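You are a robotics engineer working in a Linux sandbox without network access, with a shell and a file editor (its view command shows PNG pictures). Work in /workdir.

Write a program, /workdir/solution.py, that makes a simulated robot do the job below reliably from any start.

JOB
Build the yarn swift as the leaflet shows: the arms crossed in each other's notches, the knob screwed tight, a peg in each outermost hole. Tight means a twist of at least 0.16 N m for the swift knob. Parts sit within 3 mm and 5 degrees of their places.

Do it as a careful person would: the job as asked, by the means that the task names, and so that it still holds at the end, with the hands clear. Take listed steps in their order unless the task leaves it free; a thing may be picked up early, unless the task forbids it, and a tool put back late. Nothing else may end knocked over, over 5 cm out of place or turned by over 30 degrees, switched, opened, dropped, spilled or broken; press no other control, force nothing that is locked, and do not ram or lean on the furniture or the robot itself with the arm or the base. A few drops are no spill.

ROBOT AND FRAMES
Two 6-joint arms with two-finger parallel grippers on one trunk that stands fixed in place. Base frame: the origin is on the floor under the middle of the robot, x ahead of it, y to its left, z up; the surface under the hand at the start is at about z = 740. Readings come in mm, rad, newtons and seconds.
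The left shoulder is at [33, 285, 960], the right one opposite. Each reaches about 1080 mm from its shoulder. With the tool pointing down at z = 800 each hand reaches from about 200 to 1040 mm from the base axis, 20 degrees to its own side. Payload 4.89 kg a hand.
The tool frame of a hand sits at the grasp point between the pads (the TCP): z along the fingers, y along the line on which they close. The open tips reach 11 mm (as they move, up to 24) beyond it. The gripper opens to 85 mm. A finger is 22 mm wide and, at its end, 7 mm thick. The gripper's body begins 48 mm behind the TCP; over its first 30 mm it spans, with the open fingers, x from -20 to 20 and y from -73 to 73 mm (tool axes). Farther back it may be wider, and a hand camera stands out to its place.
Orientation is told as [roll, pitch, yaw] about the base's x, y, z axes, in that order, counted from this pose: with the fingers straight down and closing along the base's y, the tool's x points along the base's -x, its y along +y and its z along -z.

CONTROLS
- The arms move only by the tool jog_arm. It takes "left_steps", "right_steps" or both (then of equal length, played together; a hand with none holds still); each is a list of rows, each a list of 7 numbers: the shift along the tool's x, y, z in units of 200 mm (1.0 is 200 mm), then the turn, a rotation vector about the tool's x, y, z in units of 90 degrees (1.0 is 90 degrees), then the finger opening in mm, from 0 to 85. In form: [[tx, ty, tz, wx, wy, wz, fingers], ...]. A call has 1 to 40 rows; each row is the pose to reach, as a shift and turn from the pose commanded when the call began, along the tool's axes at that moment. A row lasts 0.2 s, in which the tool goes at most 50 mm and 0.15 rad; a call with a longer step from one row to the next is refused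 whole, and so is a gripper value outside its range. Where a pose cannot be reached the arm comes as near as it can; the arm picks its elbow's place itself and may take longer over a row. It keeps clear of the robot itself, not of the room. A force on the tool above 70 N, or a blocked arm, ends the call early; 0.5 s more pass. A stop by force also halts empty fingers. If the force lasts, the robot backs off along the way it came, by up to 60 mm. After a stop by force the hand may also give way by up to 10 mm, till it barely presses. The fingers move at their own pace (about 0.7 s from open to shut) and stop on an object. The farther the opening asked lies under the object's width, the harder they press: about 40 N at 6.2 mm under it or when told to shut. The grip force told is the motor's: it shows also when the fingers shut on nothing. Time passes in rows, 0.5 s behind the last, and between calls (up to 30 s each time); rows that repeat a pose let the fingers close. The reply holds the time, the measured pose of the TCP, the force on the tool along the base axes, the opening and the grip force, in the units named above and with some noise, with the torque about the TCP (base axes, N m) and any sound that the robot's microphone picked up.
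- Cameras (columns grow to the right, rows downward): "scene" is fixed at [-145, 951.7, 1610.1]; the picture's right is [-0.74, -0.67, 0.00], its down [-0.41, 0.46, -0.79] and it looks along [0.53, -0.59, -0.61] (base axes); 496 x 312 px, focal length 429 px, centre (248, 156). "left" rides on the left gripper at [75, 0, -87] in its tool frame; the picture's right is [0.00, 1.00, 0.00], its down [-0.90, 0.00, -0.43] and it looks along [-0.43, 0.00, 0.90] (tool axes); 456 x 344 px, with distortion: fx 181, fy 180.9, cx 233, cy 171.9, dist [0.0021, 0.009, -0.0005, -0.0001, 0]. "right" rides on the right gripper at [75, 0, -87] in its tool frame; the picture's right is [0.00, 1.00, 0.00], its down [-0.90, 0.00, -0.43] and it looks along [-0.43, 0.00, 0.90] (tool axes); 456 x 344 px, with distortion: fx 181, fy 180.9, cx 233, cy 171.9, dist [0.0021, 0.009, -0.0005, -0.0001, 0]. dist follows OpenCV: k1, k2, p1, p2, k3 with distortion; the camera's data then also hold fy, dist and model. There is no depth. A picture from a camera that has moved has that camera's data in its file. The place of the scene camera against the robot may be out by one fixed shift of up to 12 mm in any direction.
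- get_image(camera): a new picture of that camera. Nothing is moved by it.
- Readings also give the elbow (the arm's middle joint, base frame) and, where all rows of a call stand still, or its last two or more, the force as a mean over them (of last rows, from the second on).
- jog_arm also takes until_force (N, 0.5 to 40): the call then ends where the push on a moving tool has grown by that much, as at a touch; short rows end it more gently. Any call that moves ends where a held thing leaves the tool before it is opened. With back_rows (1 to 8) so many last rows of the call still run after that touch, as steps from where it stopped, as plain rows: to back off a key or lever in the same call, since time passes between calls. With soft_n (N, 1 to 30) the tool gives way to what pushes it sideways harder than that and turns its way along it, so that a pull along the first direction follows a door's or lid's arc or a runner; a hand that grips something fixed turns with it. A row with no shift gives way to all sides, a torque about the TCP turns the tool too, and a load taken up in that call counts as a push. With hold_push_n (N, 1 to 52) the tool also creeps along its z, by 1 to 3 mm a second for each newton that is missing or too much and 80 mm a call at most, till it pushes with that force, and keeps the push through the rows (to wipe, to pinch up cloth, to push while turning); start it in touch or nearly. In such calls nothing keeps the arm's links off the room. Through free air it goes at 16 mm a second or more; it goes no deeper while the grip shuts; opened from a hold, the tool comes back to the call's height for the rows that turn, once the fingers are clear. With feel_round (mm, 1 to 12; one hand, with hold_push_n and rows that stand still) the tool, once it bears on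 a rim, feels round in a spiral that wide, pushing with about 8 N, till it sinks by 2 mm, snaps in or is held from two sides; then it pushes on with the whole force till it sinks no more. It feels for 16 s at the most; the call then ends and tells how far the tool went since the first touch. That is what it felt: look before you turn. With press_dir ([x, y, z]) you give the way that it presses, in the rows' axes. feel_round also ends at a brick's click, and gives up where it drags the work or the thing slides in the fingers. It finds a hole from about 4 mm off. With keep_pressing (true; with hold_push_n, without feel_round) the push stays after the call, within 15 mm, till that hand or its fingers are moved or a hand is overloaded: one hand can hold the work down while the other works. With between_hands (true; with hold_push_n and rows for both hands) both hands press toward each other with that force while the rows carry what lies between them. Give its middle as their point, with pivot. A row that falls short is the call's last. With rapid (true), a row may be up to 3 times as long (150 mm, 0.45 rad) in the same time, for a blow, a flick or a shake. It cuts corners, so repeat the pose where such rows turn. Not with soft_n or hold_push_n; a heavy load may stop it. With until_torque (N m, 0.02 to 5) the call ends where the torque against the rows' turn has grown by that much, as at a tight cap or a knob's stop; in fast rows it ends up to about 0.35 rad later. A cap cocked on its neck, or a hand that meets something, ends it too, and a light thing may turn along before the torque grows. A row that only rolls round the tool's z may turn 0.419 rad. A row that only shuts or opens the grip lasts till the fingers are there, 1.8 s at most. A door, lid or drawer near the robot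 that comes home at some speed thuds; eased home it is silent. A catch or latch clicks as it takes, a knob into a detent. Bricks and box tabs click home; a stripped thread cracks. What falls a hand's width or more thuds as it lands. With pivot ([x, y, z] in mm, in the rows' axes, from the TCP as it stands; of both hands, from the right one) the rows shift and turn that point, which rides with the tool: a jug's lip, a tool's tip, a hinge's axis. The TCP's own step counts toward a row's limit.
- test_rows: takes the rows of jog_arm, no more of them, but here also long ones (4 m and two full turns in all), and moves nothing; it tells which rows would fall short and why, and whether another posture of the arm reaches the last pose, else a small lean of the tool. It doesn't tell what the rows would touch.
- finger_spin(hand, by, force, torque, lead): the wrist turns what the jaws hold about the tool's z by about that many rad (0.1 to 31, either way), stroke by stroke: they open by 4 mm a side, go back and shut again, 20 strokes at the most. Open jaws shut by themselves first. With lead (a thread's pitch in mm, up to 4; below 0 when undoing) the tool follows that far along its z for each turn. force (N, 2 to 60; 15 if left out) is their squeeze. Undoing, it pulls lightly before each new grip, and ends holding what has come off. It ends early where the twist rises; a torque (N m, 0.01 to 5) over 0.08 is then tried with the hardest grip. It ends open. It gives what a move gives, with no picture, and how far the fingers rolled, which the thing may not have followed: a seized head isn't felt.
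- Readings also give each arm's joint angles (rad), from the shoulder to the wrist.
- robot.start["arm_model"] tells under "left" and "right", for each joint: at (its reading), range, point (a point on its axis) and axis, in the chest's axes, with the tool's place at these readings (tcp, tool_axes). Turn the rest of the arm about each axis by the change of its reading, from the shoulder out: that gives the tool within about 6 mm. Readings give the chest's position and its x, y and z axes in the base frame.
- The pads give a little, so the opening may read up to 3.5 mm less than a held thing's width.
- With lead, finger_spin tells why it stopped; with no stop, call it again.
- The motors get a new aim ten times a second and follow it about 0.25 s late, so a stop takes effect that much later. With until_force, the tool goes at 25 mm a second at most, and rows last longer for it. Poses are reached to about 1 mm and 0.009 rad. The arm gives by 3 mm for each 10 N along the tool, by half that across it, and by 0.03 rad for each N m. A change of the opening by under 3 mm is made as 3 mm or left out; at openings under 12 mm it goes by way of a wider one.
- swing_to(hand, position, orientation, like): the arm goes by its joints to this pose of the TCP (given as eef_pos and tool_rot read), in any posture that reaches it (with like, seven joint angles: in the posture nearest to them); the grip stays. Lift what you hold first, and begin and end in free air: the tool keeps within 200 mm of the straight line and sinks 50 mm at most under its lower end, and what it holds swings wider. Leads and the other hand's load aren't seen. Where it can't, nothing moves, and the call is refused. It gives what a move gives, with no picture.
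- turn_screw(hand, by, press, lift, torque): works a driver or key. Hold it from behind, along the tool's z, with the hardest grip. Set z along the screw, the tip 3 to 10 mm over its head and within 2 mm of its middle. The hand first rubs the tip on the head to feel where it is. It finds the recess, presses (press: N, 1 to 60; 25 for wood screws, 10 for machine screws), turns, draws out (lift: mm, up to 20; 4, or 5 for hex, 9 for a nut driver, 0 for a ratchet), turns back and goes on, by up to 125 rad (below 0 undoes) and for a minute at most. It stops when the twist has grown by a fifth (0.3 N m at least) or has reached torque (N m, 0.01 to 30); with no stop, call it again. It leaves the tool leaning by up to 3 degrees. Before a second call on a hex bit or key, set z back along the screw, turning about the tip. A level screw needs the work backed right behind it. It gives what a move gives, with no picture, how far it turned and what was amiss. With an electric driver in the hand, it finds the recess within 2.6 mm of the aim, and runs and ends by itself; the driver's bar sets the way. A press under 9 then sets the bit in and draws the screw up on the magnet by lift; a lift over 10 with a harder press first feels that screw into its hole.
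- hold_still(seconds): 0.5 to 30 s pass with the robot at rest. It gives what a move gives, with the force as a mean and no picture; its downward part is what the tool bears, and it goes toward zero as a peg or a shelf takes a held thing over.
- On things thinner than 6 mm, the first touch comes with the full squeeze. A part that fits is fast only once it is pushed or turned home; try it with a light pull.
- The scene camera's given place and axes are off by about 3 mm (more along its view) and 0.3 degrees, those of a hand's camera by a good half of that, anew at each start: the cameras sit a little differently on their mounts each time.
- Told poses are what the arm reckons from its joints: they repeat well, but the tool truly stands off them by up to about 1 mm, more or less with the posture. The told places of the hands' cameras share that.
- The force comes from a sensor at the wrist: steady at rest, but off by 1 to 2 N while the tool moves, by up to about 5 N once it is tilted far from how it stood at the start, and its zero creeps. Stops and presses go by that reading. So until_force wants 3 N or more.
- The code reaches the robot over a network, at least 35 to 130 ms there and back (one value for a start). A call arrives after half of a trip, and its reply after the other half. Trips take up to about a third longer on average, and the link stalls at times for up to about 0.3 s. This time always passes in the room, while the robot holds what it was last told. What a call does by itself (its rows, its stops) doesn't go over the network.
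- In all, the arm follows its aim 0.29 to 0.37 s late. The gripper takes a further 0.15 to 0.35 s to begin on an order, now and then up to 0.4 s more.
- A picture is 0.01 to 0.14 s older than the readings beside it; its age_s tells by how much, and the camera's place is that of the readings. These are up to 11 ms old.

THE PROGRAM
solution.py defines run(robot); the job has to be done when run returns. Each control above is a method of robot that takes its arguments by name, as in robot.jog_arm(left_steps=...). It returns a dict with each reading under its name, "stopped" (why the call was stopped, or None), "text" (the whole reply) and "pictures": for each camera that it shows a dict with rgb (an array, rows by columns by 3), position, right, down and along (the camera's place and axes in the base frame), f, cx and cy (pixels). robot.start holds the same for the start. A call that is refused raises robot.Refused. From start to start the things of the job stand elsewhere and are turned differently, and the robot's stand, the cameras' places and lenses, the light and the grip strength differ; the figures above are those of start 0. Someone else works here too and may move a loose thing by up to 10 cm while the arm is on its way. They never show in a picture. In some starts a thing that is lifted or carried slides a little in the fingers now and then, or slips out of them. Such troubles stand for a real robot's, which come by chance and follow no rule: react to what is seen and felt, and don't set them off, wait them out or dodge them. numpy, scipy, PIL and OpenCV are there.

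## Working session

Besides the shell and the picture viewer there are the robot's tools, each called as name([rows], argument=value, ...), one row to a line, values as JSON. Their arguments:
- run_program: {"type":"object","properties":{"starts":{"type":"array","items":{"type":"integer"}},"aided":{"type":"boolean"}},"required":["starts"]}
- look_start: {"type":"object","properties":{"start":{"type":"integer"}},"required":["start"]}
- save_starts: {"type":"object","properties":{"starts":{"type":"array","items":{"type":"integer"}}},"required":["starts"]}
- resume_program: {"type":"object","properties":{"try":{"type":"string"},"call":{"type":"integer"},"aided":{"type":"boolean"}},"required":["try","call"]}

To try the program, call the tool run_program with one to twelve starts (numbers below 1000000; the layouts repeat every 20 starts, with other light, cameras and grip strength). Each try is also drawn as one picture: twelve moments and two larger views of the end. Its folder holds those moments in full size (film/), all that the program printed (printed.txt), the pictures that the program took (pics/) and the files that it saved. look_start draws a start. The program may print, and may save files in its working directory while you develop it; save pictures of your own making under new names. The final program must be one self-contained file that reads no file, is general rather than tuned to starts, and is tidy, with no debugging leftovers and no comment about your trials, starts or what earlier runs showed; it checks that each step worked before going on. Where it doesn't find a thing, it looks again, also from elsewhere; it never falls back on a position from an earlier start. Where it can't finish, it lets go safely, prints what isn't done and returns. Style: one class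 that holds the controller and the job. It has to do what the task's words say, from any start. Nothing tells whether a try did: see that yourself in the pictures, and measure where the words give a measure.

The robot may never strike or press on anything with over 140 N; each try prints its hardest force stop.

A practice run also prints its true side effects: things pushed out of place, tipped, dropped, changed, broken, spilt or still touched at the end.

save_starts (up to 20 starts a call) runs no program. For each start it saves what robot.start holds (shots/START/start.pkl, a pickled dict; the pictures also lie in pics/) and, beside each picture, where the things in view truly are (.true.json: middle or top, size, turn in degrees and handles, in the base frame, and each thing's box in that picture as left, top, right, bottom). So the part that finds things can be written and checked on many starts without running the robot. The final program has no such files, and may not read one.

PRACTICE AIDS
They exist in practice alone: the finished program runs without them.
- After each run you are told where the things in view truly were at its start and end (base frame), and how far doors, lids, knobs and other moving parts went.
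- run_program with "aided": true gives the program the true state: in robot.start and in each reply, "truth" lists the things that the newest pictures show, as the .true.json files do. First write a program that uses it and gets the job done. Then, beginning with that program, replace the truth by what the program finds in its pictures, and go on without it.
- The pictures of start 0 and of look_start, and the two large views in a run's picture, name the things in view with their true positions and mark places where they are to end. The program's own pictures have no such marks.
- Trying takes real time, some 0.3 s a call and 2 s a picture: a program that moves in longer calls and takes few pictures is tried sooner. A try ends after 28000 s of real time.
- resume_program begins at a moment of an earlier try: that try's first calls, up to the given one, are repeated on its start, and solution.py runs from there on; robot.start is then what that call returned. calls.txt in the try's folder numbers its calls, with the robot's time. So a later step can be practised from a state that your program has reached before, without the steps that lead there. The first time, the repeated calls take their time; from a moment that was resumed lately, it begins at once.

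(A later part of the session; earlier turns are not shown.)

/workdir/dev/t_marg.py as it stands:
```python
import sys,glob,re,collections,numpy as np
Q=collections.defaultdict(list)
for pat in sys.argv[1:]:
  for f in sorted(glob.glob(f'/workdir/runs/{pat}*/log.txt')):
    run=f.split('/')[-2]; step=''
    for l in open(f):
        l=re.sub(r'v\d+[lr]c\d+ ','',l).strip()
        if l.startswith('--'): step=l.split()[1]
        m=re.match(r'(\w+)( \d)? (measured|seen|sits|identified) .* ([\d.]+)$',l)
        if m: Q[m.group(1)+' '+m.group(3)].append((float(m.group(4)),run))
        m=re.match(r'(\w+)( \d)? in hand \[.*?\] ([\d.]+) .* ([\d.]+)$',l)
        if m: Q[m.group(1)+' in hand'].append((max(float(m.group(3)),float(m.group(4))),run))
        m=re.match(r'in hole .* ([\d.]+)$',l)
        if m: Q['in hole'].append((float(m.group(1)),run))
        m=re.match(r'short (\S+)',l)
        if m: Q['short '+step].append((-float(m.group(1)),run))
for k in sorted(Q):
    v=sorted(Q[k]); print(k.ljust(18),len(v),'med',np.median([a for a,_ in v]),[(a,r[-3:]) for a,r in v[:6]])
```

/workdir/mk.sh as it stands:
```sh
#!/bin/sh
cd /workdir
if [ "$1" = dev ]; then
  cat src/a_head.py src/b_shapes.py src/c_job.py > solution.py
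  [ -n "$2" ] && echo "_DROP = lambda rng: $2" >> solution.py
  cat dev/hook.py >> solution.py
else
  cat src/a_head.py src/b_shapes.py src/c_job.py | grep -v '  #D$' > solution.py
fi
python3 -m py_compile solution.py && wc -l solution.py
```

run_program(starts=[152,153,154,155,156,157,158,159,140,141,142,143], aided=true)

```text
start 152: the program ran to its end; ended at 611 s after 350 calls; force stops 0; side effects: none; picture: runs/031_start152/film.png
truly, at the start (base frame, mm): swift foot middle [753.0, 52.0, 786.0], turned -142.0 degrees; bearing bush middle [608.0, 21.0, 746.0], turned -54.0 degrees; swift arm middle [632.0, 228.0, 749.0], turned -2.0 degrees; swift arm middle [641.0, 350.0, 749.0], turned -22.0 degrees; brass washer middle [539.0, -297.0, 758.0], turned -88.0 degrees; yarn peg middle [800.0, -194.0, 799.0], turned -100.0 degrees; yarn peg middle [792.0, -238.0, 799.0], turned -100.0 degrees; yarn peg middle [784.0, -282.0, 799.0], turned -100.0 degrees; yarn peg middle [776.0, -326.0, 799.0], turned -100.0 degrees; swift knob middle [679.0, -124.0, 754.0], turned -133.0 degrees; fittings board middle [539.0, -297.0, 748.0], turned -88.0 degrees; yarn peg block middle [788.0, -260.0, 751.0], turned -100.0 degrees; cotton reel middle [996.0, -520.0, 768.0], turned -90.0 degrees
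truly, at the end (base frame, mm): swift foot middle [563.0, -88.0, 786.0], turned -157.0 degrees; bearing bush middle [563.0, -88.0, 791.0], turned -25.0 degrees; swift arm middle [563.0, -88.0, 806.0], turned 34.0 degrees; swift arm middle [563.0, -88.0, 806.0], turned -56.0 degrees; brass washer middle [563.0, -88.0, 817.0], turned -88.0 degrees; yarn peg middle [653.0, -220.0, 851.0], turned -101.0 degrees; yarn peg middle [696.0, 2.0, 851.0], turned -102.0 degrees; yarn peg middle [430.0, -178.0, 851.0], turned -55.0 degrees; yarn peg middle [473.0, 44.0, 851.0], turned -144.0 degrees; swift knob middle [563.0, -88.0, 835.0], turned -145.0 degrees
 END t 610.8 12

start 153: the program ran to its end; ended at 561 s after 552 calls; force stops 0; side effects: none; picture: runs/031_start153/film.png
truly, at the start (base frame, mm): swift foot middle [491.0, -3.0, 786.0], turned -74.0 degrees; bearing bush middle [405.0, -177.0, 746.0], turned -39.0 degrees; swift arm middle [458.0, 159.0, 749.0], turned 5.0 degrees; swift arm middle [460.0, 330.0, 749.0], turned 3.0 degrees; brass washer middle [300.0, -316.0, 758.0], turned -92.0 degrees; yarn peg middle [589.0, -355.0, 799.0], turned -117.0 degrees; yarn peg middle [568.0, -395.0, 799.0], turned -117.0 degrees; yarn peg middle [547.0, -435.0, 799.0], turned -117.0 degrees; yarn peg middle [527.0, -475.0, 799.0], turned -117.0 degrees; swift knob middle [319.0, -492.0, 754.0], turned 27.0 degrees; yarn peg block middle [558.0, -415.0, 751.0], turned -117.0 degrees; fittings board middle [300.0, -316.0, 748.0], turned -92.0 degrees; leaflet middle [802.0, -152.0, 873.0], turned -88.0 degrees; cotton reel middle [796.0, -620.0, 768.0], turned -90.0 degrees; cotton reel middle [846.0, -550.0, 768.0], turned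 -90.0 degrees
truly, at the end (base frame, mm): swift foot middle [490.0, -3.0, 786.0], turned -75.0 degrees; swift arm middle [491.0, -4.0, 806.0], turned 39.0 degrees; swift arm middle [490.0, -4.0, 806.0], turned -50.0 degrees; brass washer middle [490.0, -4.0, 817.0], turned -93.0 degrees; yarn peg middle [592.0, -127.0, 851.0], turned -87.0 degrees; yarn peg middle [367.0, -106.0, 851.0], turned 138.0 degrees; yarn peg middle [614.0, 98.0, 851.0], turned -178.0 degrees; yarn peg middle [389.0, 119.0, 851.0], turned -117.0 degrees; swift knob middle [490.0, -3.0, 835.0], turned 32.0 degrees; yarn peg block middle [558.0, -415.0, 751.0], turned -117.0 degrees; fittings board middle [300.0, -316.0, 748.0], turned -92.0 degrees
 END t 561.2 12

start 154: the program ran to its end; ended at 761 s after 583 calls; force stops 0; side effects: none; picture: runs/031_start154/film.png
truly, at the start (base frame, mm): swift foot middle [375.0, 70.0, 786.0], turned -121.0 degrees; bearing bush middle [438.0, -110.0, 746.0], turned 179.0 degrees; swift arm middle [550.0, 247.0, 749.0], turned 5.0 degrees; swift arm middle [481.0, 348.0, 749.0], turned -6.0 degrees; brass washer middle [309.0, -337.0, 758.0], turned -97.0 degrees; yarn peg middle [510.0, -237.0, 799.0], turned -105.0 degrees; yarn peg middle [498.0, -280.0, 799.0], turned -105.0 degrees; yarn peg middle [487.0, -324.0, 799.0], turned -105.0 degrees; yarn peg middle [475.0, -368.0, 799.0], turned -105.0 degrees; swift knob middle [504.0, -90.0, 754.0], turned -171.0 degrees; leaflet middle [715.0, -99.0, 873.0], turned -78.0 degrees; yarn peg block middle [492.0, -302.0, 751.0], turned -105.0 degrees; fittings board middle [309.0, -337.0, 748.0], turned -97.0 degrees
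truly, at the end (base frame, mm): swift foot middle [375.0, 70.0, 786.0], turned -121.0 degrees; swift arm middle [375.0, 70.0, 806.0], turned 64.0 degrees; swift arm middle [375.0, 70.0, 806.0], turned -26.0 degrees; brass washer middle [375.0, 70.0, 817.0], turned -107.0 degrees; yarn peg middle [306.0, -74.0, 851.0], turned -135.0 degrees; yarn peg middle [519.0, 1.0, 851.0], turned -161.0 degrees; yarn peg middle [231.0, 140.0, 851.0], turned -131.0 degrees; yarn peg middle [445.0, 215.0, 851.0], turned 172.0 degrees; swift knob middle [375.0, 70.0, 835.0], turned 161.0 degrees; fittings board middle [309.0, -337.0, 748.0], turned -97.0 degrees
lower the lower is not in the fingers | lower the lower has to be laid down first END t 761.3 12

start 155: the program ran to its end; ended at 586 s after 334 calls; force stops 0; side effects: none; picture: runs/031_start155/film.png
truly, at the start (base frame, mm): swift foot middle [489.0, -93.0, 786.0], turned 175.0 degrees; bearing bush middle [399.0, -468.0, 746.0], turned 85.0 degrees; swift arm middle [441.0, 198.0, 749.0], turned 1.0 degrees; swift arm middle [489.0, 293.0, 749.0], turned -5.0 degrees; brass washer middle [354.0, -284.0, 758.0], turned -93.0 degrees; yarn peg middle [486.0, -278.0, 799.0], turned -93.0 degrees; yarn peg middle [483.0, -323.0, 799.0], turned -93.0 degrees; yarn peg middle [480.0, -368.0, 799.0], turned -93.0 degrees; yarn peg middle [478.0, -413.0, 799.0], turned -93.0 degrees; swift knob middle [291.0, -35.0, 754.0], turned -52.0 degrees; leaflet middle [771.0, 21.0, 873.0], turned -97.0 degrees; yarn peg block middle [482.0, -346.0, 751.0], turned -93.0 degrees; cotton reel middle [796.0, -570.0, 768.0], turned -90.0 degrees; fittings board middle [354.0, -284.0, 748.0],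 turned -93.0 degrees
truly, at the end (base frame, mm): swift foot middle [489.0, -93.0, 786.0], turned 172.0 degrees; bearing bush middle [489.0, -94.0, 791.0], turned 82.0 degrees; swift arm middle [489.0, -94.0, 806.0], turned 33.0 degrees; swift arm middle [489.0, -94.0, 806.0], turned -57.0 degrees; brass washer middle [489.0, -93.0, 817.0], turned -80.0 degrees; yarn peg middle [577.0, -227.0, 851.0], turned -94.0 degrees; yarn peg middle [355.0, -181.0, 851.0], turned -74.0 degrees; yarn peg middle [622.0, -7.0, 851.0], turned -93.0 degrees; yarn peg middle [400.0, 40.0, 851.0], turned -152.0 degrees; swift knob middle [489.0, -93.0, 835.0], turned -48.0 degrees; yarn peg block middle [483.0, -346.0, 751.0], turned -93.0 degrees; fittings board middle [354.0, -284.0, 748.0], turned -93.0 degrees
 END t 585.5 12

start 156: the program ran to its end; ended at 588 s after 355 calls; force stops 0; side effects: none; picture: runs/031_start156/film.png
truly, at the start (base frame, mm): swift foot middle [420.0, 168.0, 786.0], turned 106.0 degrees; bearing bush middle [570.0, 122.0, 746.0], turned 21.0 degrees; swift arm middle [628.0, 330.0, 749.0], turned 6.0 degrees; swift arm middle [582.0, 458.0, 749.0], turned -8.0 degrees; brass washer middle [416.0, -208.0, 758.0], turned -105.0 degrees; yarn peg middle [606.0, -195.0, 799.0], turned -83.0 degrees; yarn peg middle [611.0, -240.0, 799.0], turned -83.0 degrees; yarn peg middle [617.0, -284.0, 799.0], turned -83.0 degrees; yarn peg middle [623.0, -329.0, 799.0], turned -83.0 degrees; swift knob middle [563.0, -130.0, 754.0], turned 130.0 degrees; yarn peg block middle [614.0, -262.0, 751.0], turned -83.0 degrees; fittings board middle [416.0, -208.0, 748.0], turned -105.0 degrees; leaflet middle [817.0, 2.0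, 873.0], turned -93.0 degrees
truly, at the end (base frame, mm): swift foot middle [426.0, 103.0, 786.0], turned 107.0 degrees; swift arm middle [426.0, 103.0, 806.0], turned 74.0 degrees; swift arm middle [425.0, 104.0, 806.0], turned -16.0 degrees; brass washer middle [426.0, 103.0, 817.0], turned -113.0 degrees; yarn peg middle [382.0, -50.0, 851.0], turned -97.0 degrees; yarn peg middle [579.0, 60.0, 852.0], turned -112.0 degrees; yarn peg middle [272.0, 148.0, 850.0], turned -97.0 degrees; yarn peg middle [470.0, 257.0, 851.0], turned -157.0 degrees; swift knob middle [426.0, 103.0, 835.0], turned 150.0 degrees
 END t 587.9 12

start 157: the program ran to its end; ended at 575 s after 352 calls; force stops 0; side effects: none; picture: runs/031_start157/film.png
truly, at the start (base frame, mm): swift foot middle [588.0, 116.0, 786.0], turned -50.0 degrees; bearing bush middle [715.0, -338.0, 746.0], turned -54.0 degrees; swift arm middle [399.0, 42.0, 749.0], turned 84.0 degrees; swift arm middle [605.0, 327.0, 749.0], turned 24.0 degrees; brass washer middle [425.0, -284.0, 758.0], turned -91.0 degrees; yarn peg middle [615.0, -249.0, 799.0], turned -94.0 degrees; yarn peg middle [612.0, -294.0, 799.0], turned -94.0 degrees; yarn peg middle [609.0, -339.0, 799.0], turned -94.0 degrees; yarn peg middle [606.0, -384.0, 799.0], turned -94.0 degrees; swift knob middle [542.0, -112.0, 754.0], turned 36.0 degrees; yarn peg block middle [610.0, -317.0, 751.0], turned -94.0 degrees; fittings board middle [425.0, -284.0, 748.0], turned -91.0 degrees; cotton reel middle [896.0, -520.0, 768.0], turned -90.0 degrees; leaflet middle [888.0, -50.0, 873.0], turned -98.0 degrees
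truly, at the end (base frame, mm): swift foot middle [548.0, 86.0, 786.0], turned -128.0 degrees; swift arm middle [548.0, 85.0, 806.0], turned 19.0 degrees; swift arm middle [548.0, 85.0, 806.0], turned -71.0 degrees; brass washer middle [547.0, 85.0, 817.0], turned -93.0 degrees; yarn peg middle [600.0, -66.0, 851.0], turned -95.0 degrees; yarn peg middle [397.0, 33.0, 851.0], turned -88.0 degrees; yarn peg middle [699.0, 137.0, 851.0], turned -116.0 degrees; yarn peg middle [494.0, 236.0, 851.0], turned -150.0 degrees; swift knob middle [548.0, 86.0, 835.0], turned 38.0 degrees
 END t 575.1 12

start 158: the program ran to its end; ended at 623 s after 362 calls; force stops 0; side effects: none; picture: runs/031_start158/film.png
truly, at the start (base frame, mm): 
truly, at the end (base frame, mm): swift foot middle [657.0, -108.0, 786.0], turned -145.0 degrees; swift arm middle [657.0, -108.0, 806.0], turned 55.0 degrees; swift arm middle [658.0, -108.0, 806.0], turned -35.0 degrees; brass washer middle [657.0, -108.0, 817.0], turned -113.0 degrees; yarn peg middle [565.0, -239.0, 851.0], turned -122.0 degrees; yarn peg middle [788.0, -201.0, 851.0], turned -152.0 degrees; yarn peg middle [528.0, -16.0, 851.0], turned -92.0 degrees; yarn peg middle [750.0, 22.0, 851.0], turned 178.0 degrees; swift knob middle [657.0, -108.0, 835.0], turned -163.0 degrees; fittings board middle [432.0, -346.0, 748.0], turned -108.0 degrees
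lower the lower is not in the fingers END t 622.6 12

start 159: the program ran to its end; ended at 582 s after 326 calls; force stops 0; side effects: none; picture: runs/031_start159/film.png
truly, at the start (base frame, mm): 
truly, at the end (base frame, mm): swift foot middle [588.0, -48.0, 786.0], turned 9.0 degrees; bearing bush middle [589.0, -48.0, 791.0], turned -124.0 degrees; swift arm middle [588.0, -48.0, 806.0], turned -165.0 degrees; swift arm middle [588.0, -48.0, 806.0], turned -75.0 degrees; yarn peg middle [629.0, -203.0, 851.0], turned -101.0 degrees; yarn peg middle [743.0, -7.0, 851.0], turned -41.0 degrees; yarn peg middle [434.0, -88.0, 851.0], turned -69.0 degrees; yarn peg middle [547.0, 106.0, 851.0], turned 30.0 degrees; swift knob middle [588.0, -48.0, 835.0], turned -136.0 degrees; fittings board middle [461.0, -351.0, 748.0], turned -84.0 degrees
 END t 581.9 12

start 140: the program ran to its end; ended at 609 s after 362 calls; force stops 0; side effects: none; picture: runs/031_start140/film.png
truly, at the start (base frame, mm): 
truly, at the end (base frame, mm): swift foot middle [540.0, 119.0, 786.0], turned 74.0 degrees; swift arm middle [540.0, 119.0, 806.0], turned -2.0 degrees; swift arm middle [540.0, 119.0, 806.0], turned 88.0 degrees; brass washer middle [540.0, 119.0, 817.0], turned -114.0 degrees; yarn peg middle [533.0, -41.0, 851.0], turned -98.0 degrees; yarn peg middle [700.0, 112.0, 851.0], turned -105.0 degrees; yarn peg middle [380.0, 126.0, 851.0], turned -78.0 degrees; yarn peg middle [545.0, 279.0, 851.0], turned -138.0 degrees; swift knob middle [540.0, 119.0, 835.0], turned -8.0 degrees
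 END t 609.0 12

start 141: the program ran to its end; ended at 657 s after 387 calls; force stops 0; side effects: none; picture: runs/031_start141/film.png
truly, at the start (base frame, mm): swift foot middle [564.0, 131.0, 786.0], turned -5.0 degrees; bearing bush middle [437.0, 61.0, 746.0], turned 120.0 degrees; swift arm middle [534.0, 371.0, 749.0], turned 3.0 degrees; swift arm middle [604.0, 472.0, 749.0], turned 2.0 degrees; brass washer middle [474.0, -194.0, 758.0], turned -89.0 degrees; yarn peg middle [608.0, -30.0, 799.0], turned -103.0 degrees; yarn peg middle [597.0, -74.0, 799.0], turned -103.0 degrees; yarn peg middle [587.0, -118.0, 799.0], turned -103.0 degrees; yarn peg middle [577.0, -162.0, 799.0], turned -103.0 degrees; swift knob middle [470.0, -395.0, 754.0], turned 39.0 degrees; yarn peg block middle [592.0, -96.0, 751.0], turned -103.0 degrees; fittings board middle [474.0, -194.0, 748.0], turned -89.0 degrees; leaflet middle [858.0, 175.0, 873.0], turned -81.0 degrees
truly, at the end (base frame, mm): swift foot middle [544.0, 112.0, 786.0], turned -64.0 degrees; swift arm middle [544.0, 112.0, 806.0], turned 85.0 degrees; swift arm middle [544.0, 112.0, 806.0], turned -4.0 degrees; brass washer middle [544.0, 112.0, 817.0], turned -89.0 degrees; yarn peg middle [532.0, -47.0, 851.0], turned -104.0 degrees; yarn peg middle [703.0, 100.0, 852.0], turned -118.0 degrees; yarn peg middle [384.0, 124.0, 850.0], turned -88.0 degrees; yarn peg middle [558.0, 271.0, 851.0], turned -166.0 degrees; swift knob middle [544.0, 112.0, 835.0], turned 47.0 degrees
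lower the lower is not in the fingers END t 657.2 12

start 142: the program ran to its end; ended at 635 s after 377 calls; force stops 0; side effects: none; picture: runs/031_start142/film.png
truly, at the start (base frame, mm): 
truly, at the end (base frame, mm): swift foot middle [656.0, -29.0, 786.0], turned 25.0 degrees; swift arm middle [656.0, -30.0, 806.0], turned -111.0 degrees; swift arm middle [656.0, -30.0, 806.0], turned -21.0 degrees; brass washer middle [656.0, -29.0, 817.0], turned -92.0 degrees; yarn peg middle [597.0, -178.0, 851.0], turned -116.0 degrees; yarn peg middle [805.0, -88.0, 851.0], turned -127.0 degrees; yarn peg middle [507.0, 29.0, 851.0], turned -126.0 degrees; yarn peg middle [714.0, 120.0, 851.0], turned 175.0 degrees
 END t 634.5 12

start 143: the program ran to its end; ended at 618 s after 352 calls; force stops 0; side effects: none; picture: runs/031_start143/film.png
truly, at the start (base frame, mm): swift foot middle [620.0, 185.0, 786.0], turned 114.0 degrees; bearing bush middle [763.0, -267.0, 746.0], turned 144.0 degrees; swift arm middle [665.0, 380.0, 749.0], turned -3.0 degrees; swift arm middle [588.0, 502.0, 749.0], turned 3.0 degrees; brass washer middle [552.0, -82.0, 758.0], turned -88.0 degrees; yarn peg middle [667.0, -39.0, 799.0], turned -98.0 degrees; yarn peg middle [661.0, -84.0, 799.0], turned -98.0 degrees; yarn peg middle [655.0, -128.0, 799.0], turned -98.0 degrees; yarn peg middle [649.0, -173.0, 799.0], turned -98.0 degrees; swift knob middle [479.0, -86.0, 754.0], turned 176.0 degrees; fittings board middle [552.0, -82.0, 748.0], turned -88.0 degrees; yarn peg block middle [658.0, -106.0, 751.0], turned -98.0 degrees; leaflet middle [878.0, 94.0, 873.0], turned -88.0 degrees
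truly, at the end (base frame, mm): swift foot middle [500.0, 145.0, 786.0], turned 99.0 degrees; swift arm middle [500.0, 145.0, 806.0], turned 15.0 degrees; swift arm middle [500.0, 145.0, 806.0], turned -75.0 degrees; brass washer middle [499.0, 145.0, 817.0], turned -52.0 degrees; yarn peg middle [540.0, -10.0, 851.0], turned -98.0 degrees; yarn peg middle [655.0, 187.0, 851.0], turned -89.0 degrees; yarn peg middle [346.0, 102.0, 851.0], turned -67.0 degrees; yarn peg middle [459.0, 300.0, 851.0], turned -146.0 degrees; swift knob middle [500.0, 145.0, 835.0], turned 179.0 degrees
 END t 618.4 12
```

```bash
cd /workdir && python3 dev/t_marg.py 031; grep -h "!!" runs/031*/log.txt | grep -v finger_spin | cut -c1-200 | sed 's/[0-9.]\+/N/g' | sort | uniq -c | sort -rn | head; grep -n "^--\|turn cross\|grasp" runs/031_start153/log.txt | cut -c1-150 | head -60
```

```text
bush identified    1 med 0.8 [(0.8, '142')]
bush in hand       12 med 0.84 [(0.8, '142'), (0.82, '140'), (0.82, '159'), (0.83, '152'), (0.83, '153'), (0.84, '155')]
bush sits          12 med 0.735 [(0.7, '153'), (0.71, '157'), (0.72, '156'), (0.73, '140'), (0.73, '143'), (0.73, '159')]
foot identified    1 med 1.0 [(1.0, '156')]
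foot seen          256 med 1.0 [(0.84, '142'), (0.85, '155'), (0.86, '142'), (0.86, '157'), (0.92, '141'), (0.93, '140')]
in hole            48 med 0.99 [(0.94, '158'), (0.95, '152'), (0.95, '153'), (0.96, '154'), (0.97, '152'), (0.97, '155')]
knob in hand       12 med 1.0 [(0.98, '141'), (0.99, '157'), (1.0, '140'), (1.0, '142'), (1.0, '143'), (1.0, '152')]
knob sits          24 med 0.875 [(0.74, '157'), (0.76, '158'), (0.79, '152'), (0.79, '155'), (0.8, '153'), (0.81, '140')]
lower identified   4 med 0.82 [(0.77, '154'), (0.82, '154'), (0.82, '158'), (0.88, '141')]
lower in hand      12 med 0.96 [(0.85, '143'), (0.87, '159'), (0.93, '140'), (0.95, '156'), (0.95, '157'), (0.96, '154')]
lower seen         76 med 0.99 [(0.89, '142'), (0.91, '157'), (0.93, '143'), (0.93, '143'), (0.93, '157'), (0.94, '155')]
lower sits         12 med 0.93 [(0.89, '159'), (0.9, '153'), (0.91, '158'), (0.92, '154'), (0.92, '155'), (0.93, '140')]
peg in hand        52 med 0.97 [(0.84, '141'), (0.89, '157'), (0.91, '152'), (0.92, '155'), (0.92, '156'), (0.93, '152')]
peg sits           48 med 0.98 [(0.77, '141'), (0.85, '142'), (0.92, '152'), (0.92, '158'), (0.92, '158'), (0.93, '143')]
short bush         12 med -0.5 [(-0.8, '152'), (-0.7, '143'), (-0.6, '153'), (-0.6, '154'), (-0.5, '141'), (-0.5, '155')]
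short knob         12 med 0.25 [(0.0, '152'), (0.1, '141'), (0.1, '158'), (0.1, '159'), (0.2, '155'), (0.2, '156')]
short lower        12 med 0.1 [(-0.4, '141'), (-0.3, '143'), (-0.3, '159'), (-0.1, '153'), (-0.1, '158'), (0.1, '140')]
short peg          50 med 1.0 [(-8.9, '140'), (-6.4, '155'), (-0.1, '140'), (0.4, '140'), (0.5, '141'), (0.5, '142')]
short upper        12 med -0.15000000000000002 [(-0.6, '143'), (-0.5, '141'), (-0.5, '158'), (-0.4, '140'), (-0.3, '157'), (-0.2, '152')]
short washer       12 med 0.05 [(-1.2, '154'), (-1.0, '155'), (-0.4, '158'), (-0.3, '152'), (-0.1, '159'), (0.0, '143')]
upper in hand      12 med 0.945 [(0.9, '141'), (0.93, '159'), (0.94, '153'), (0.94, '154'), (0.94, '155'), (0.94, '157')]
upper seen         72 med 0.98 [(0.9, '152'), (0.91, '153'), (0.92, '153'), (0.93, '143'), (0.93, '152'), (0.93, '153')]
upper sits         12 med 0.83 [(0.82, '140'), (0.82, '141'), (0.82, '153'), (0.82, '158'), (0.83, '152'), (0.83, '155')]
washer in hand     12 med 0.695 [(0.65, '142'), (0.65, '156'), (0.65, '159'), (0.66, '155'), (0.67, '141'), (0.69, '143')]
washer sits        12 med 0.755 [(0.7, '141'), (0.71, '156'), (0.71, '158'), (0.72, '153'), (0.75, '143'), (0.75, '157')]
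      2   !! N jog_arm t N ['stopped in row N (left hand): the held thing left the tool; the commanded pose is now the measured one']
      1   !! N jog_arm t N ['heard: thud', 'stopped in row N (left hand): the held thing left the tool; the commanded pose is now the measured one']
1:-- foot t 0.0 call 0
2:v1lc4 v2rc6 v3rc8 v4lc10 grasp [489.  -6. 790.] -0.0 -0.0 100.0 v5lc16 foot measured [489.9  -3.7 740. ] 1.0
3:grasp [490.  -4. 790.] -0.0 -0.0 100.0 v6lc19 foot measured [489.9  -3.2 740. ] 1.0
5:grasp [490.  -4. 790.] -0.0 -0.0 100.0 v12rc44 foot measured [487.8  -4.6 740. ] 1.0
6:grasp [488.  -5. 790.] -0.0 -0.0 100.0 v13rc47 foot measured [488.1  -4.4 740. ] 1.0
8:-- bush t 77.1 call 66
9:grasp [ 404. -180.  766.] 0.26 -0.0 63.8 v19rc71 bush measured [ 406.2 -176.7  738. ] 0.77
10:grasp [ 406. -177.  765.] -0.0 -0.0 59.4 v20rc75 bush measured [ 404.9 -177.1  740.2] 0.82
18:-- lower t 109.5 call 91
20:grasp [459. 156. 766.] 0.07 0.0 47.5 v23lc98 lower measured [457.8 158.6 740.1] 0.97
21:grasp [458. 159. 767.] 0.09 -0.0 49.8 v24lc101 lower measured [457.7 158.8 740.7] 0.96
29:-- upper t 139.0 call 117
30:grasp [494. 328. 766.] 0.03 0.0 100.0 v27lc122 upper measured [460.  329.8 740.3] 1.0
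31:grasp [492. 331. 767.] 0.05 -0.0 100.0 v28lc125 upper measured [460.5 330.  739.9] 0.95
41:-- washer t 163.4 call 142
42:grasp [ 301. -318.  779.] -0.0 -0.12 100.0 v31rc261 washer measured [ 300.9 -316.1  753.5] 1.0
43:grasp [ 303. -316.  779.] -0.0 -0.12 100.0 v32rc312 washer measured [ 300.9 -316.   754.9] 0.86
51:-- knob t 202.2 call 329
52:grasp [ 325. -494.  775.] -0.0 -0.0 39.7 v35rc380 knob measured [ 318.8 -491.7  739.8] 1.0
53:grasp [ 326. -492.  775.] -0.0 -0.0 37.5 v36rc403 knob measured [ 319.1 -491.5  739.5] 1.0
61:-- tightening t 233.1 call 420
72:-- peg 1 t 434.7 call 437
73:turn cross 0.0 3.0 3.0
74:grasp [ 524. -480.  822.] 1.05 -0.0 19.8 v41rc442 block measured [ 557.7 -414.9  740. ] 1.0
75:grasp [ 527. -475.  822.] 1.05 0.0 19.9 v42rc445 block measured [ 557.8 -414.5  740. ] 0.99
86:-- peg 2 t 462.4 call 462
87:turn cross 0.0 3.0 3.0
88:grasp [ 547. -434.  822.] 1.05 0.0 19.9 v46rc467 block measured [ 557.9 -414.8  740. ] 0.99
89:grasp [ 548. -435.  822.] 1.05 0.0 19.9 v47rc470 block measured [ 557.8 -414.4  740. ] 1.0
100:-- peg 3 t 491.0 call 487
101:turn cross 0.0 3.0 3.0
102:grasp [ 568. -394.  822.] 1.05 0.0 19.9 v51rc492 block measured [ 557.6 -415.   740. ] 0.99
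103:grasp [ 568. -395.  822.] 1.05 0.0 19.9 v52rc495 block measured [ 557.7 -414.5  740. ] 0.99
114:-- peg 4 t 519.1 call 512
115:turn cross 0.0 3.0 3.0
116:grasp [ 589. -355.  822.] -0.52 -0.0 34.3 v56rc517 block measured [ 557.6 -415.1  740. ] 0.99
117:grasp [ 589. -355.  822.] -0.52 -0.0 34.3 v57rc520 block measured [ 557.6 -414.8  740. ] 0.99
128:-- last look t 544.6 call 537
```

View /workdir/runs/031_start142/film.png

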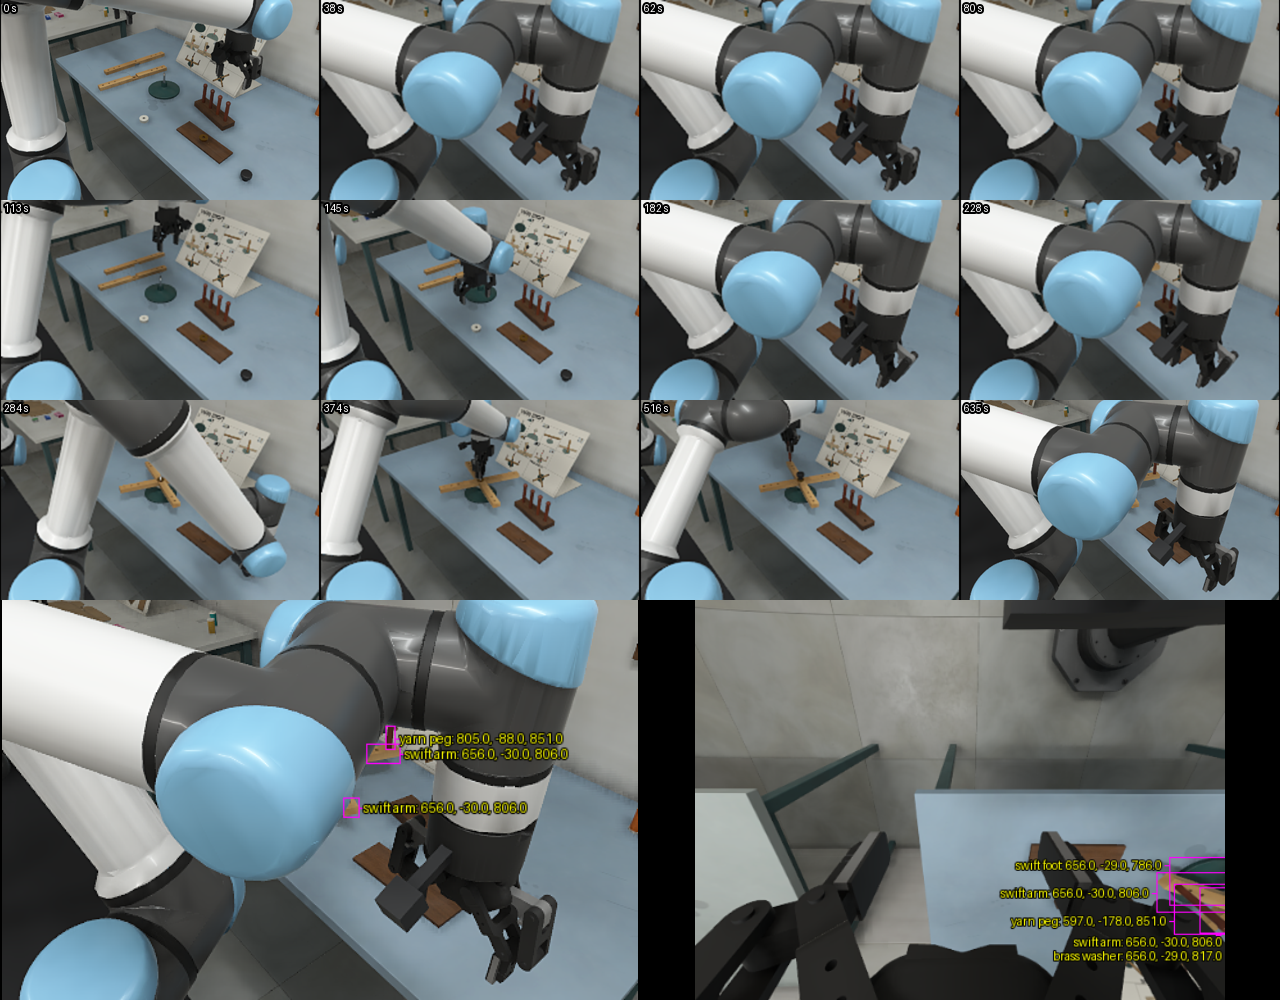

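```bash
cd /workdir && ./mk.sh dev '{n: rng.uniform(0.1,0.9) for n in ("lower","upper")}'
```

```text
1653 solution.py
```

run_program(starts=[144,145,146,147,148,149,150,151,160,162,166,178], aided=true)

```text
start 144: the program ran to its end; ended at 654 s after 425 calls; force stops 0; side effects: none; picture: runs/032_start144/film.png
truly, at the start (base frame, mm): swift foot middle [645.0, 231.0, 786.0], turned 169.0 degrees; bearing bush middle [750.0, 13.0, 746.0], turned -160.0 degrees; swift arm middle [448.0, 131.0, 749.0], turned 87.0 degrees; swift arm middle [668.0, 381.0, 749.0], turned -7.0 degrees; brass washer middle [507.0, -173.0, 758.0], turned -94.0 degrees; yarn peg middle [764.0, -132.0, 799.0], turned -90.0 degrees; yarn peg middle [763.0, -177.0, 799.0], turned -90.0 degrees; yarn peg middle [763.0, -222.0, 799.0], turned -90.0 degrees; yarn peg middle [763.0, -267.0, 799.0], turned -90.0 degrees; swift knob middle [636.0, -148.0, 754.0], turned 127.0 degrees; fittings board middle [507.0, -173.0, 748.0], turned -94.0 degrees; yarn peg block middle [763.0, -200.0, 751.0], turned -90.0 degrees
truly, at the end (base frame, mm): swift foot middle [584.0, 81.0, 786.0], turned 91.0 degrees; swift arm middle [584.0, 81.0, 806.0], turned 171.0 degrees; swift arm middle [584.0, 81.0, 806.0], turned -99.0 degrees; brass washer middle [584.0, 81.0, 817.0], turned -100.0 degrees; yarn peg middle [560.0, -77.0, 850.0], turned -90.0 degrees; yarn peg middle [743.0, 57.0, 851.0], turned -114.0 degrees; yarn peg middle [426.0, 105.0, 851.0], turned -111.0 degrees; yarn peg middle [609.0, 239.0, 852.0], turned -165.0 degrees; swift knob middle [584.0, 81.0, 835.0], turned 130.0 degrees
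lower the lower is not in the fingers | upper the upper is not in the fingers END t 653.8 12

start 145: the program ran to its end; ended at 1856 s after 1384 calls; force stops 0; side effects: none; picture: runs/032_start145/film.png
truly, at the start (base frame, mm): swift foot middle [578.0, 30.0, 786.0], turned -164.0 degrees; bearing bush middle [520.0, -204.0, 754.0], turned -54.0 degrees; swift arm middle [675.0, 221.0, 749.0], turned -175.0 degrees; swift arm middle [672.0, 313.0, 749.0], turned 8.0 degrees; brass washer middle [501.0, -303.0, 758.0], turned -88.0 degrees; yarn peg middle [741.0, -180.0, 799.0], turned -93.0 degrees; yarn peg middle [739.0, -225.0, 799.0], turned -93.0 degrees; yarn peg middle [736.0, -270.0, 799.0], turned -93.0 degrees; yarn peg middle [734.0, -315.0, 799.0], turned -93.0 degrees; swift knob middle [489.0, -123.0, 754.0], turned 84.0 degrees; yarn peg block middle [738.0, -247.0, 751.0], turned -93.0 degrees; fittings board middle [501.0, -303.0, 748.0], turned -88.0 degrees
truly, at the end (base frame, mm): swift foot middle [578.0, 30.0, 786.0], turned -164.0 degrees; swift arm middle [579.0, 30.0, 806.0], turned -146.0 degrees; swift arm middle [579.0, 39.0, 825.0], turned -45.0 degrees; brass washer middle [501.0, -303.0, 758.0], turned -88.0 degrees; yarn peg middle [741.0, -180.0, 799.0], turned -93.0 degrees; yarn peg middle [739.0, -225.0, 799.0], turned -93.0 degrees; yarn peg middle [736.0, -270.0, 799.0], turned -93.0 degrees; yarn peg middle [734.0, -315.0, 799.0], turned -93.0 degrees; swift knob middle [489.0, -123.0, 754.0], turned 84.0 degrees
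lower the lower is not in the fingers | upper the upper is not in the fingers | upper the upper could not be got at | upper the upper could not be got at | upper the upper could not be got at | upper the upper could not be got at | upper the upper could not be got at | upper the upper could not be got at | upper the upper could not be got at END t 1855.8 3

start 146: the program ran to its end; ended at 685 s after 418 calls; force stops 0; side effects: none; picture: runs/032_start146/film.png
truly, at the start (base frame, mm): 
truly, at the end (base frame, mm): swift foot middle [452.0, 68.0, 786.0], turned 115.0 degrees; swift arm middle [452.0, 68.0, 806.0], turned -1.0 degrees; swift arm middle [452.0, 68.0, 806.0], turned 89.0 degrees; brass washer middle [452.0, 68.0, 817.0], turned -69.0 degrees; yarn peg middle [448.0, -92.0, 851.0], turned -88.0 degrees; yarn peg middle [612.0, 65.0, 851.0], turned -91.0 degrees; yarn peg middle [293.0, 71.0, 851.0], turned -91.0 degrees; yarn peg middle [456.0, 228.0, 851.0], turned -179.0 degrees; swift knob middle [452.0, 68.0, 835.0], turned 173.0 degrees
lower the lower is not in the fingers | upper the upper is not in the fingers END t 684.8 12

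start 147: the program ran to its end; ended at 790 s after 475 calls; force stops 0; side effects: none; picture: runs/032_start147/film.png
truly, at the start (base frame, mm): 
truly, at the end (base frame, mm): swift foot middle [599.0, 44.0, 786.0], turned 66.0 degrees; swift arm middle [599.0, 43.0, 806.0], turned 74.0 degrees; swift arm middle [599.0, 43.0, 806.0], turned -17.0 degrees; brass washer middle [600.0, 44.0, 817.0], turned -57.0 degrees; yarn peg middle [554.0, -110.0, 851.0], turned -103.0 degrees; yarn peg middle [752.0, -3.0, 852.0], turned -124.0 degrees; yarn peg middle [446.0, 90.0, 850.0], turned -92.0 degrees; yarn peg middle [644.0, 197.0, 851.0], turned -149.0 degrees; swift knob middle [599.0, 44.0, 835.0], turned 89.0 degrees
lower the lower is not in the fingers | upper the upper is not in the fingers | upper the upper has to be laid down first END t 790.4 12

start 148: the program ran to its end; ended at 688 s after 410 calls; force stops 0; side effects: none; picture: runs/032_start148/film.png
truly, at the start (base frame, mm): swift foot middle [448.0, 167.0, 786.0], turned 143.0 degrees; bearing bush middle [486.0, -137.0, 746.0], turned 99.0 degrees; swift arm middle [480.0, -40.0, 749.0], turned 7.0 degrees; swift arm middle [473.0, 382.0, 749.0], turned 1.0 degrees; brass washer middle [438.0, -297.0, 758.0], turned -89.0 degrees; yarn peg middle [571.0, -141.0, 799.0], turned -96.0 degrees; yarn peg middle [566.0, -186.0, 799.0], turned -96.0 degrees; yarn peg middle [562.0, -231.0, 799.0], turned -96.0 degrees; yarn peg middle [557.0, -276.0, 799.0], turned -96.0 degrees; swift knob middle [354.0, -183.0, 754.0], turned -59.0 degrees; yarn peg block middle [564.0, -208.0, 751.0], turned -96.0 degrees; fittings board middle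 [438.0, -297.0, 748.0], turned -89.0 degrees; leaflet middle [804.0, 104.0, 873.0], turned -85.0 degrees; cotton reel middle [896.0, -450.0, 768.0], turned -90.0 degrees
truly, at the end (base frame, mm): swift foot middle [448.0, 168.0, 786.0], turned 143.0 degrees; swift arm middle [448.0, 167.0, 806.0], turned 20.0 degrees; swift arm middle [448.0, 167.0, 806.0], turned -69.0 degrees; brass washer middle [448.0, 167.0, 817.0], turned -96.0 degrees; yarn peg middle [506.0, 18.0, 851.0], turned -83.0 degrees; yarn peg middle [298.0, 112.0, 851.0], turned -85.0 degrees; yarn peg middle [598.0, 223.0, 851.0], turned -87.0 degrees; yarn peg middle [391.0, 316.0, 851.0], turned -146.0 degrees; swift knob middle [448.0, 168.0, 835.0], turned -55.0 degrees; fittings board middle [438.0, -297.0, 748.0], turned -89.0 degrees
lower the lower is not in the fingers | upper the upper is not in the fingers END t 687.7 12

start 149: the program ran to its end; ended at 2368 s after 1325 calls; force stops 0; side effects: none; picture: runs/032_start149/film.png
truly, at the start (base frame, mm): swift foot middle [654.0, 8.0, 786.0], turned -178.0 degrees; bearing bush middle [521.0, 69.0, 746.0], turned 97.0 degrees; swift arm middle [526.0, 185.0, 749.0], turned 172.0 degrees; swift arm middle [670.0, 291.0, 749.0], turned 3.0 degrees; brass washer middle [417.0, -341.0, 758.0], turned -108.0 degrees; yarn peg middle [620.0, -216.0, 799.0], turned -114.0 degrees; yarn peg middle [602.0, -257.0, 799.0], turned -114.0 degrees; yarn peg middle [583.0, -298.0, 799.0], turned -114.0 degrees; yarn peg middle [565.0, -339.0, 799.0], turned -114.0 degrees; swift knob middle [540.0, -130.0, 754.0], turned -112.0 degrees; yarn peg block middle [593.0, -277.0, 751.0], turned -114.0 degrees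; fittings board middle [417.0, -341.0, 748.0], turned -108.0 degrees; leaflet middle [885.0, -25.0, 873.0], turned -100.0 degrees; cotton reel middle [896.0, -570.0, 768.0], turned -90.0 degrees
truly, at the end (base frame, mm): swift foot middle [614.0, -12.0, 786.0], turned 152.0 degrees; bearing bush middle [614.0, -12.0, 791.0], turned 98.0 degrees; swift arm middle [614.0, -12.0, 806.0], turned -130.0 degrees; swift arm middle [605.0, -5.0, 822.0], turned -2.0 degrees; brass washer middle [417.0, -341.0, 758.0], turned -108.0 degrees; yarn peg middle [620.0, -216.0, 799.0], turned -114.0 degrees; yarn peg middle [602.0, -257.0, 799.0], turned -114.0 degrees; yarn peg middle [583.0, -298.0, 799.0], turned -114.0 degrees; yarn peg middle [565.0, -339.0, 799.0], turned -114.0 degrees; swift knob middle [540.0, -130.0, 754.0], turned -112.0 degrees; fittings board middle [417.0, -341.0, 748.0], turned -108.0 degrees
lower the lower is not in the fingers | lower the lower has to be laid down first | upper the upper is not in the fingers | upper the upper was not found | upper the upper was not found | upper the upper was not found | upper the upper was not found | upper the upper was not found | upper the upper was not found | upper the upper was not found END t 2367.6 3

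start 150: the program ran to its end; ended at 789 s after 502 calls; force stops 0; side effects: none; picture: runs/032_start150/film.png
truly, at the start (base frame, mm): swift foot middle [747.0, 137.0, 786.0], turned -88.0 degrees; bearing bush middle [478.0, 104.0, 746.0], turned -58.0 degrees; swift arm middle [618.0, 373.0, 749.0], turned 4.0 degrees; swift arm middle [608.0, 510.0, 749.0], turned -20.0 degrees; brass washer middle [495.0, -163.0, 758.0], turned -103.0 degrees; yarn peg middle [720.0, -17.0, 799.0], turned -119.0 degrees; yarn peg middle [698.0, -56.0, 799.0], turned -119.0 degrees; yarn peg middle [675.0, -95.0, 799.0], turned -119.0 degrees; yarn peg middle [653.0, -134.0, 799.0], turned -119.0 degrees; swift knob middle [638.0, -306.0, 754.0], turned -2.0 degrees; leaflet middle [949.0, 222.0, 873.0], turned -93.0 degrees; fittings board middle [495.0, -163.0, 748.0], turned -103.0 degrees; yarn peg block middle [687.0, -76.0, 751.0], turned -119.0 degrees
truly, at the end (base frame, mm): swift foot middle [598.0, 68.0, 786.0], turned -121.0 degrees; swift arm middle [598.0, 68.0, 806.0], turned 82.0 degrees; swift arm middle [598.0, 68.0, 806.0], turned -8.0 degrees; brass washer middle [598.0, 68.0, 817.0], turned -106.0 degrees; yarn peg middle [576.0, -91.0, 851.0], turned 160.0 degrees; yarn peg middle [756.0, 45.0, 852.0], turned -143.0 degrees; yarn peg middle [439.0, 91.0, 850.0], turned -143.0 degrees; yarn peg middle [620.0, 226.0, 851.0], turned -173.0 degrees; swift knob middle [598.0, 68.0, 835.0], turned -2.0 degrees
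foot the foot is not in the fingers | lower the lower is not in the fingers | upper the upper is not in the fingers END t 789.3 12

start 151: the program ran to its end; ended at 477 s after 427 calls; force stops 0; side effects: none; picture: runs/032_start151/film.png
truly, at the start (base frame, mm): swift foot middle [638.0, 60.0, 786.0], turned 160.0 degrees; bearing bush middle [662.0, -104.0, 746.0], turned 173.0 degrees; swift arm middle [583.0, 212.0, 749.0], turned -172.0 degrees; swift arm middle [725.0, 323.0, 749.0], turned 5.0 degrees; brass washer middle [492.0, -247.0, 758.0], turned -117.0 degrees; yarn peg middle [712.0, -245.0, 799.0], turned -95.0 degrees; yarn peg middle [708.0, -290.0, 799.0], turned -95.0 degrees; yarn peg middle [704.0, -335.0, 799.0], turned -95.0 degrees; yarn peg middle [701.0, -380.0, 799.0], turned -95.0 degrees; swift knob middle [621.0, -410.0, 754.0], turned 70.0 degrees; yarn peg block middle [706.0, -313.0, 751.0], turned -95.0 degrees; leaflet middle [900.0, -47.0, 873.0], turned -91.0 degrees
truly, at the end (base frame, mm): swift foot middle [609.0, 50.0, 786.0], turned 131.0 degrees; bearing bush middle [609.0, 50.0, 791.0], turned 173.0 degrees; swift arm middle [609.0, 51.0, 808.0], turned 173.0 degrees; swift arm middle [661.0, 131.0, 805.0], turned 95.0 degrees; brass washer middle [492.0, -247.0, 758.0], turned -117.0 degrees; yarn peg middle [712.0, -245.0, 799.0], turned -95.0 degrees; yarn peg middle [708.0, -290.0, 799.0], turned -95.0 degrees; yarn peg middle [704.0, -335.0, 799.0], turned -95.0 degrees; yarn peg middle [701.0, -380.0, 799.0], turned -95.0 degrees; swift knob middle [621.0, -410.0, 754.0], turned 70.0 degrees
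lower the lower is not in the fingers | lower the lower has to be laid down first | upper the upper is not in the fingers | upper the swift is not where it was | upper the swift is not where it was | upper the swift is not where it was | upper the swift is not where it was | upper the swift is not where it was | upper the swift is not where it was | upper the swift is not where it was END t 476.7 3

start 160: the program ran to its end; ended at 703 s after 442 calls; force stops 0; side effects: none; picture: runs/032_start160/film.png
truly, at the start (base frame, mm): 
truly, at the end (base frame, mm): swift foot middle [541.0, 119.0, 786.0], turned 62.0 degrees; swift arm middle [541.0, 118.0, 806.0], turned -10.0 degrees; swift arm middle [541.0, 118.0, 806.0], turned 80.0 degrees; brass washer middle [542.0, 118.0, 817.0], turned -125.0 degrees; yarn peg middle [514.0, -39.0, 850.0], turned -99.0 degrees; yarn peg middle [698.0, 90.0, 851.0], turned -113.0 degrees; yarn peg middle [383.0, 146.0, 851.0], turned -89.0 degrees; yarn peg middle [569.0, 276.0, 852.0], turned -175.0 degrees; swift knob middle [541.0, 119.0, 835.0], turned -22.0 degrees
lower the lower is not in the fingers | upper the upper is not in the fingers END t 702.7 12

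start 162: the program ran to its end; ended at 701 s after 451 calls; force stops 0; side effects: none; picture: runs/032_start162/film.png
truly, at the start (base frame, mm): 
truly, at the end (base frame, mm): swift foot middle [655.0, -30.0, 786.0], turned 29.0 degrees; bearing bush middle [655.0, -30.0, 791.0], turned -2.0 degrees; swift arm middle [655.0, -30.0, 806.0], turned -88.0 degrees; swift arm middle [655.0, -30.0, 806.0], turned 2.0 degrees; brass washer middle [654.0, -30.0, 817.0], turned -90.0 degrees; yarn peg middle [660.0, -190.0, 851.0], turned -103.0 degrees; yarn peg middle [814.0, -26.0, 851.0], turned -115.0 degrees; yarn peg middle [495.0, -35.0, 851.0], turned -85.0 degrees; yarn peg middle [650.0, 130.0, 851.0], turned -160.0 degrees; swift knob middle [655.0, -30.0, 835.0], turned 71.0 degrees
lower the lower is not in the fingers | upper the upper is not in the fingers END t 701.4 12

start 166: the program ran to its end; ended at 525 s after 440 calls; force stops 0; side effects: none; picture: runs/032_start166/film.png
truly, at the start (base frame, mm): 
truly, at the end (base frame, mm): swift foot middle [453.0, 68.0, 786.0], turned 117.0 degrees; bearing bush middle [453.0, 68.0, 791.0], turned 38.0 degrees; swift arm middle [452.0, 69.0, 807.0], turned -178.0 degrees; swift arm middle [439.0, 165.0, 795.0], turned 58.0 degrees; brass washer middle [341.0, -175.0, 758.0], turned -74.0 degrees; yarn peg middle [584.0, -90.0, 799.0], turned -91.0 degrees; yarn peg middle [583.0, -135.0, 799.0], turned -91.0 degrees; yarn peg middle [583.0, -180.0, 799.0], turned -91.0 degrees; yarn peg middle [582.0, -225.0, 799.0], turned -91.0 degrees; swift knob middle [450.0, -251.0, 754.0], turned 170.0 degrees
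lower the lower is not in the fingers | lower the lower has to be laid down first | upper the upper is not in the fingers | upper the swift is not where it was | upper the swift is not where it was | upper the swift is not where it was | upper the swift is not where it was | upper the swift is not where it was | upper the swift is not where it was | upper the swift is not where it was END t 525.3 3

start 178: the program ran to its end; ended at 803 s after 467 calls; force stops 0; side effects: none; picture: runs/032_start178/film.png
truly, at the start (base frame, mm): 
truly, at the end (base frame, mm): swift foot middle [658.0, -108.0, 786.0], turned -146.0 degrees; swift arm middle [658.0, -108.0, 806.0], turned -125.0 degrees; swift arm middle [658.0, -108.0, 806.0], turned -35.0 degrees; brass washer middle [658.0, -108.0, 817.0], turned -114.0 degrees; yarn peg middle [566.0, -239.0, 851.0], turned -122.0 degrees; yarn peg middle [788.0, -201.0, 851.0], turned -122.0 degrees; yarn peg middle [527.0, -16.0, 851.0], turned -92.0 degrees; yarn peg middle [750.0, 23.0, 851.0], turned 178.0 degrees; swift knob middle [658.0, -108.0, 835.0], turned -163.0 degrees; fittings board middle [432.0, -346.0, 748.0], turned -108.0 degrees
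lower the lower is not in the fingers | lower the lower has to be laid down first | upper the upper is not in the fingers END t 802.5 12
```

```bash
cd /workdir && for f in runs/0[1-3]*/log.txt; do awk -v f=$f '/DROP/{d=NR} /not in the fingers/{ if (NR-d>2) print $2}' $f; done | sort | uniq -c; for s in 145 149 151 166; do echo == $s; grep -n -A12 "DROP upper" runs/032_start$s/log.txt | cut -c1-220; done
```

```text
      5 bush
      2 foot
      6 knob
     10 lower
      2 peg
      1 the
      5 upper
      4 washer
== 145
42:  DROP upper 11 14
43-SETBACK upper the upper is not in the fingers
44--- upper t 207.0 call 171
45-v36lc175 foot seen [578.6  29.9] 0.96
46-lower seen [0.5 0.2 0.1] -1.0 0.99
47-upper sits [0.1 0.7 0.6] 0.1 0.13
48-v37lc179 foot seen [578.6  29.8] 1.0
49-lower seen [ 0.5  0.1 -0. ] 0.0 0.96
50-upper sits [1.8 2.  2. ] 0.4 0.12
51-v38lc183 v39lc187 lower seen [ 0.3  0.4 -0. ] -0.1 0.77
52-stage near upper searched [587.  32. 812.] 0.76
53-v40lc191 v41lc195 v42lc199 upper identified [572.1  33.3 821. ] [0.69 0.71 0.11] 0.72
54-grasp [539.  75. 839.] -0.77 0.0 25.6 v43lc204 upper measured [570.4  30.  821. ] 0.5
== 149
59:  DROP upper 12 15
60-SETBACK upper the upper is not in the fingers
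61--- upper t 359.8 call 266
62-v49lc270 foot seen [613.3 -12. ] 0.87
63-lower seen [ 0.8 -0.2 -0.1] -4.1 0.98
64-upper sits [ 0.5 -0.5  0.1] 0.1 0.12
65-v50lc274 foot seen [613.3 -12. ] 0.93
66-lower seen [ 0.8 -0.  -0. ] 0.1 0.96
67-upper sits [1.4 1.2 1.1] 0.2 0.08
68-v51rc280 v52rc284 lower seen [ 0.3  0.2 -0.3] -0.2 0.79
69-stage near upper searched [634. -18. 812.] 0.73
70-v53rc288 v54rc292 v55rc296 upper identified [628.9  -5.7 818.5] [-0.73 -0.67  0.14] 0.29
71-upper searched [613.  30. 740.] 0.6
== 151
59:  DROP upper 12 16
60-SETBACK upper the upper is not in the fingers
61--- upper t 287.4 call 241
62-v49lc245 foot seen [608.   50.5] 0.99
63-v50lc247 foot seen [608.4  50. ] 0.95
64-v51lc249 foot seen [608.5  50. ] 0.95
65-v52lc251 SETBACK upper the swift is not where it was
66--- upper t 297.2 call 251
67-v53lc255 v54lc259 stage near foot searched [608.  50. 740.] 0.92
68-v55lc263 v56lc267 v57lc271 foot identified [608.2  50.6 740. ] [-0.  0.  1.] 0.99
69-v58lc274 foot seen [608.1  50.6] 0.73
70-v59lc276 foot seen [608.   50.5] 0.84
71-v60lc278 foot seen [607.6  50.7] 0.84
== 166
58:  DROP upper 12 17
59-SETBACK upper the upper is not in the fingers
60--- upper t 330.1 call 254
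61-v52lc258 foot seen [453.1  67.8] 0.98
62-v53lc260 foot seen [453.1  67.4] 0.9
63-v54lc262 foot seen [452.7  67.3] 0.92
64-v55lc264 SETBACK upper the swift is not where it was
65--- upper t 340.2 call 264
66-v56lc268 v57lc272 stage near foot searched [453.  67. 740.] 0.81
67-v58lc276 v59lc280 v60lc284 foot identified [453.1  67.8 740. ] [-0. -0.  1.] 0.99
68-v61lc287 foot seen [453.1  67.7] 0.66
69-v62lc289 foot seen [452.8  68.1] 0.76
70-v63lc291 foot seen [453.  68.] 0.76
```

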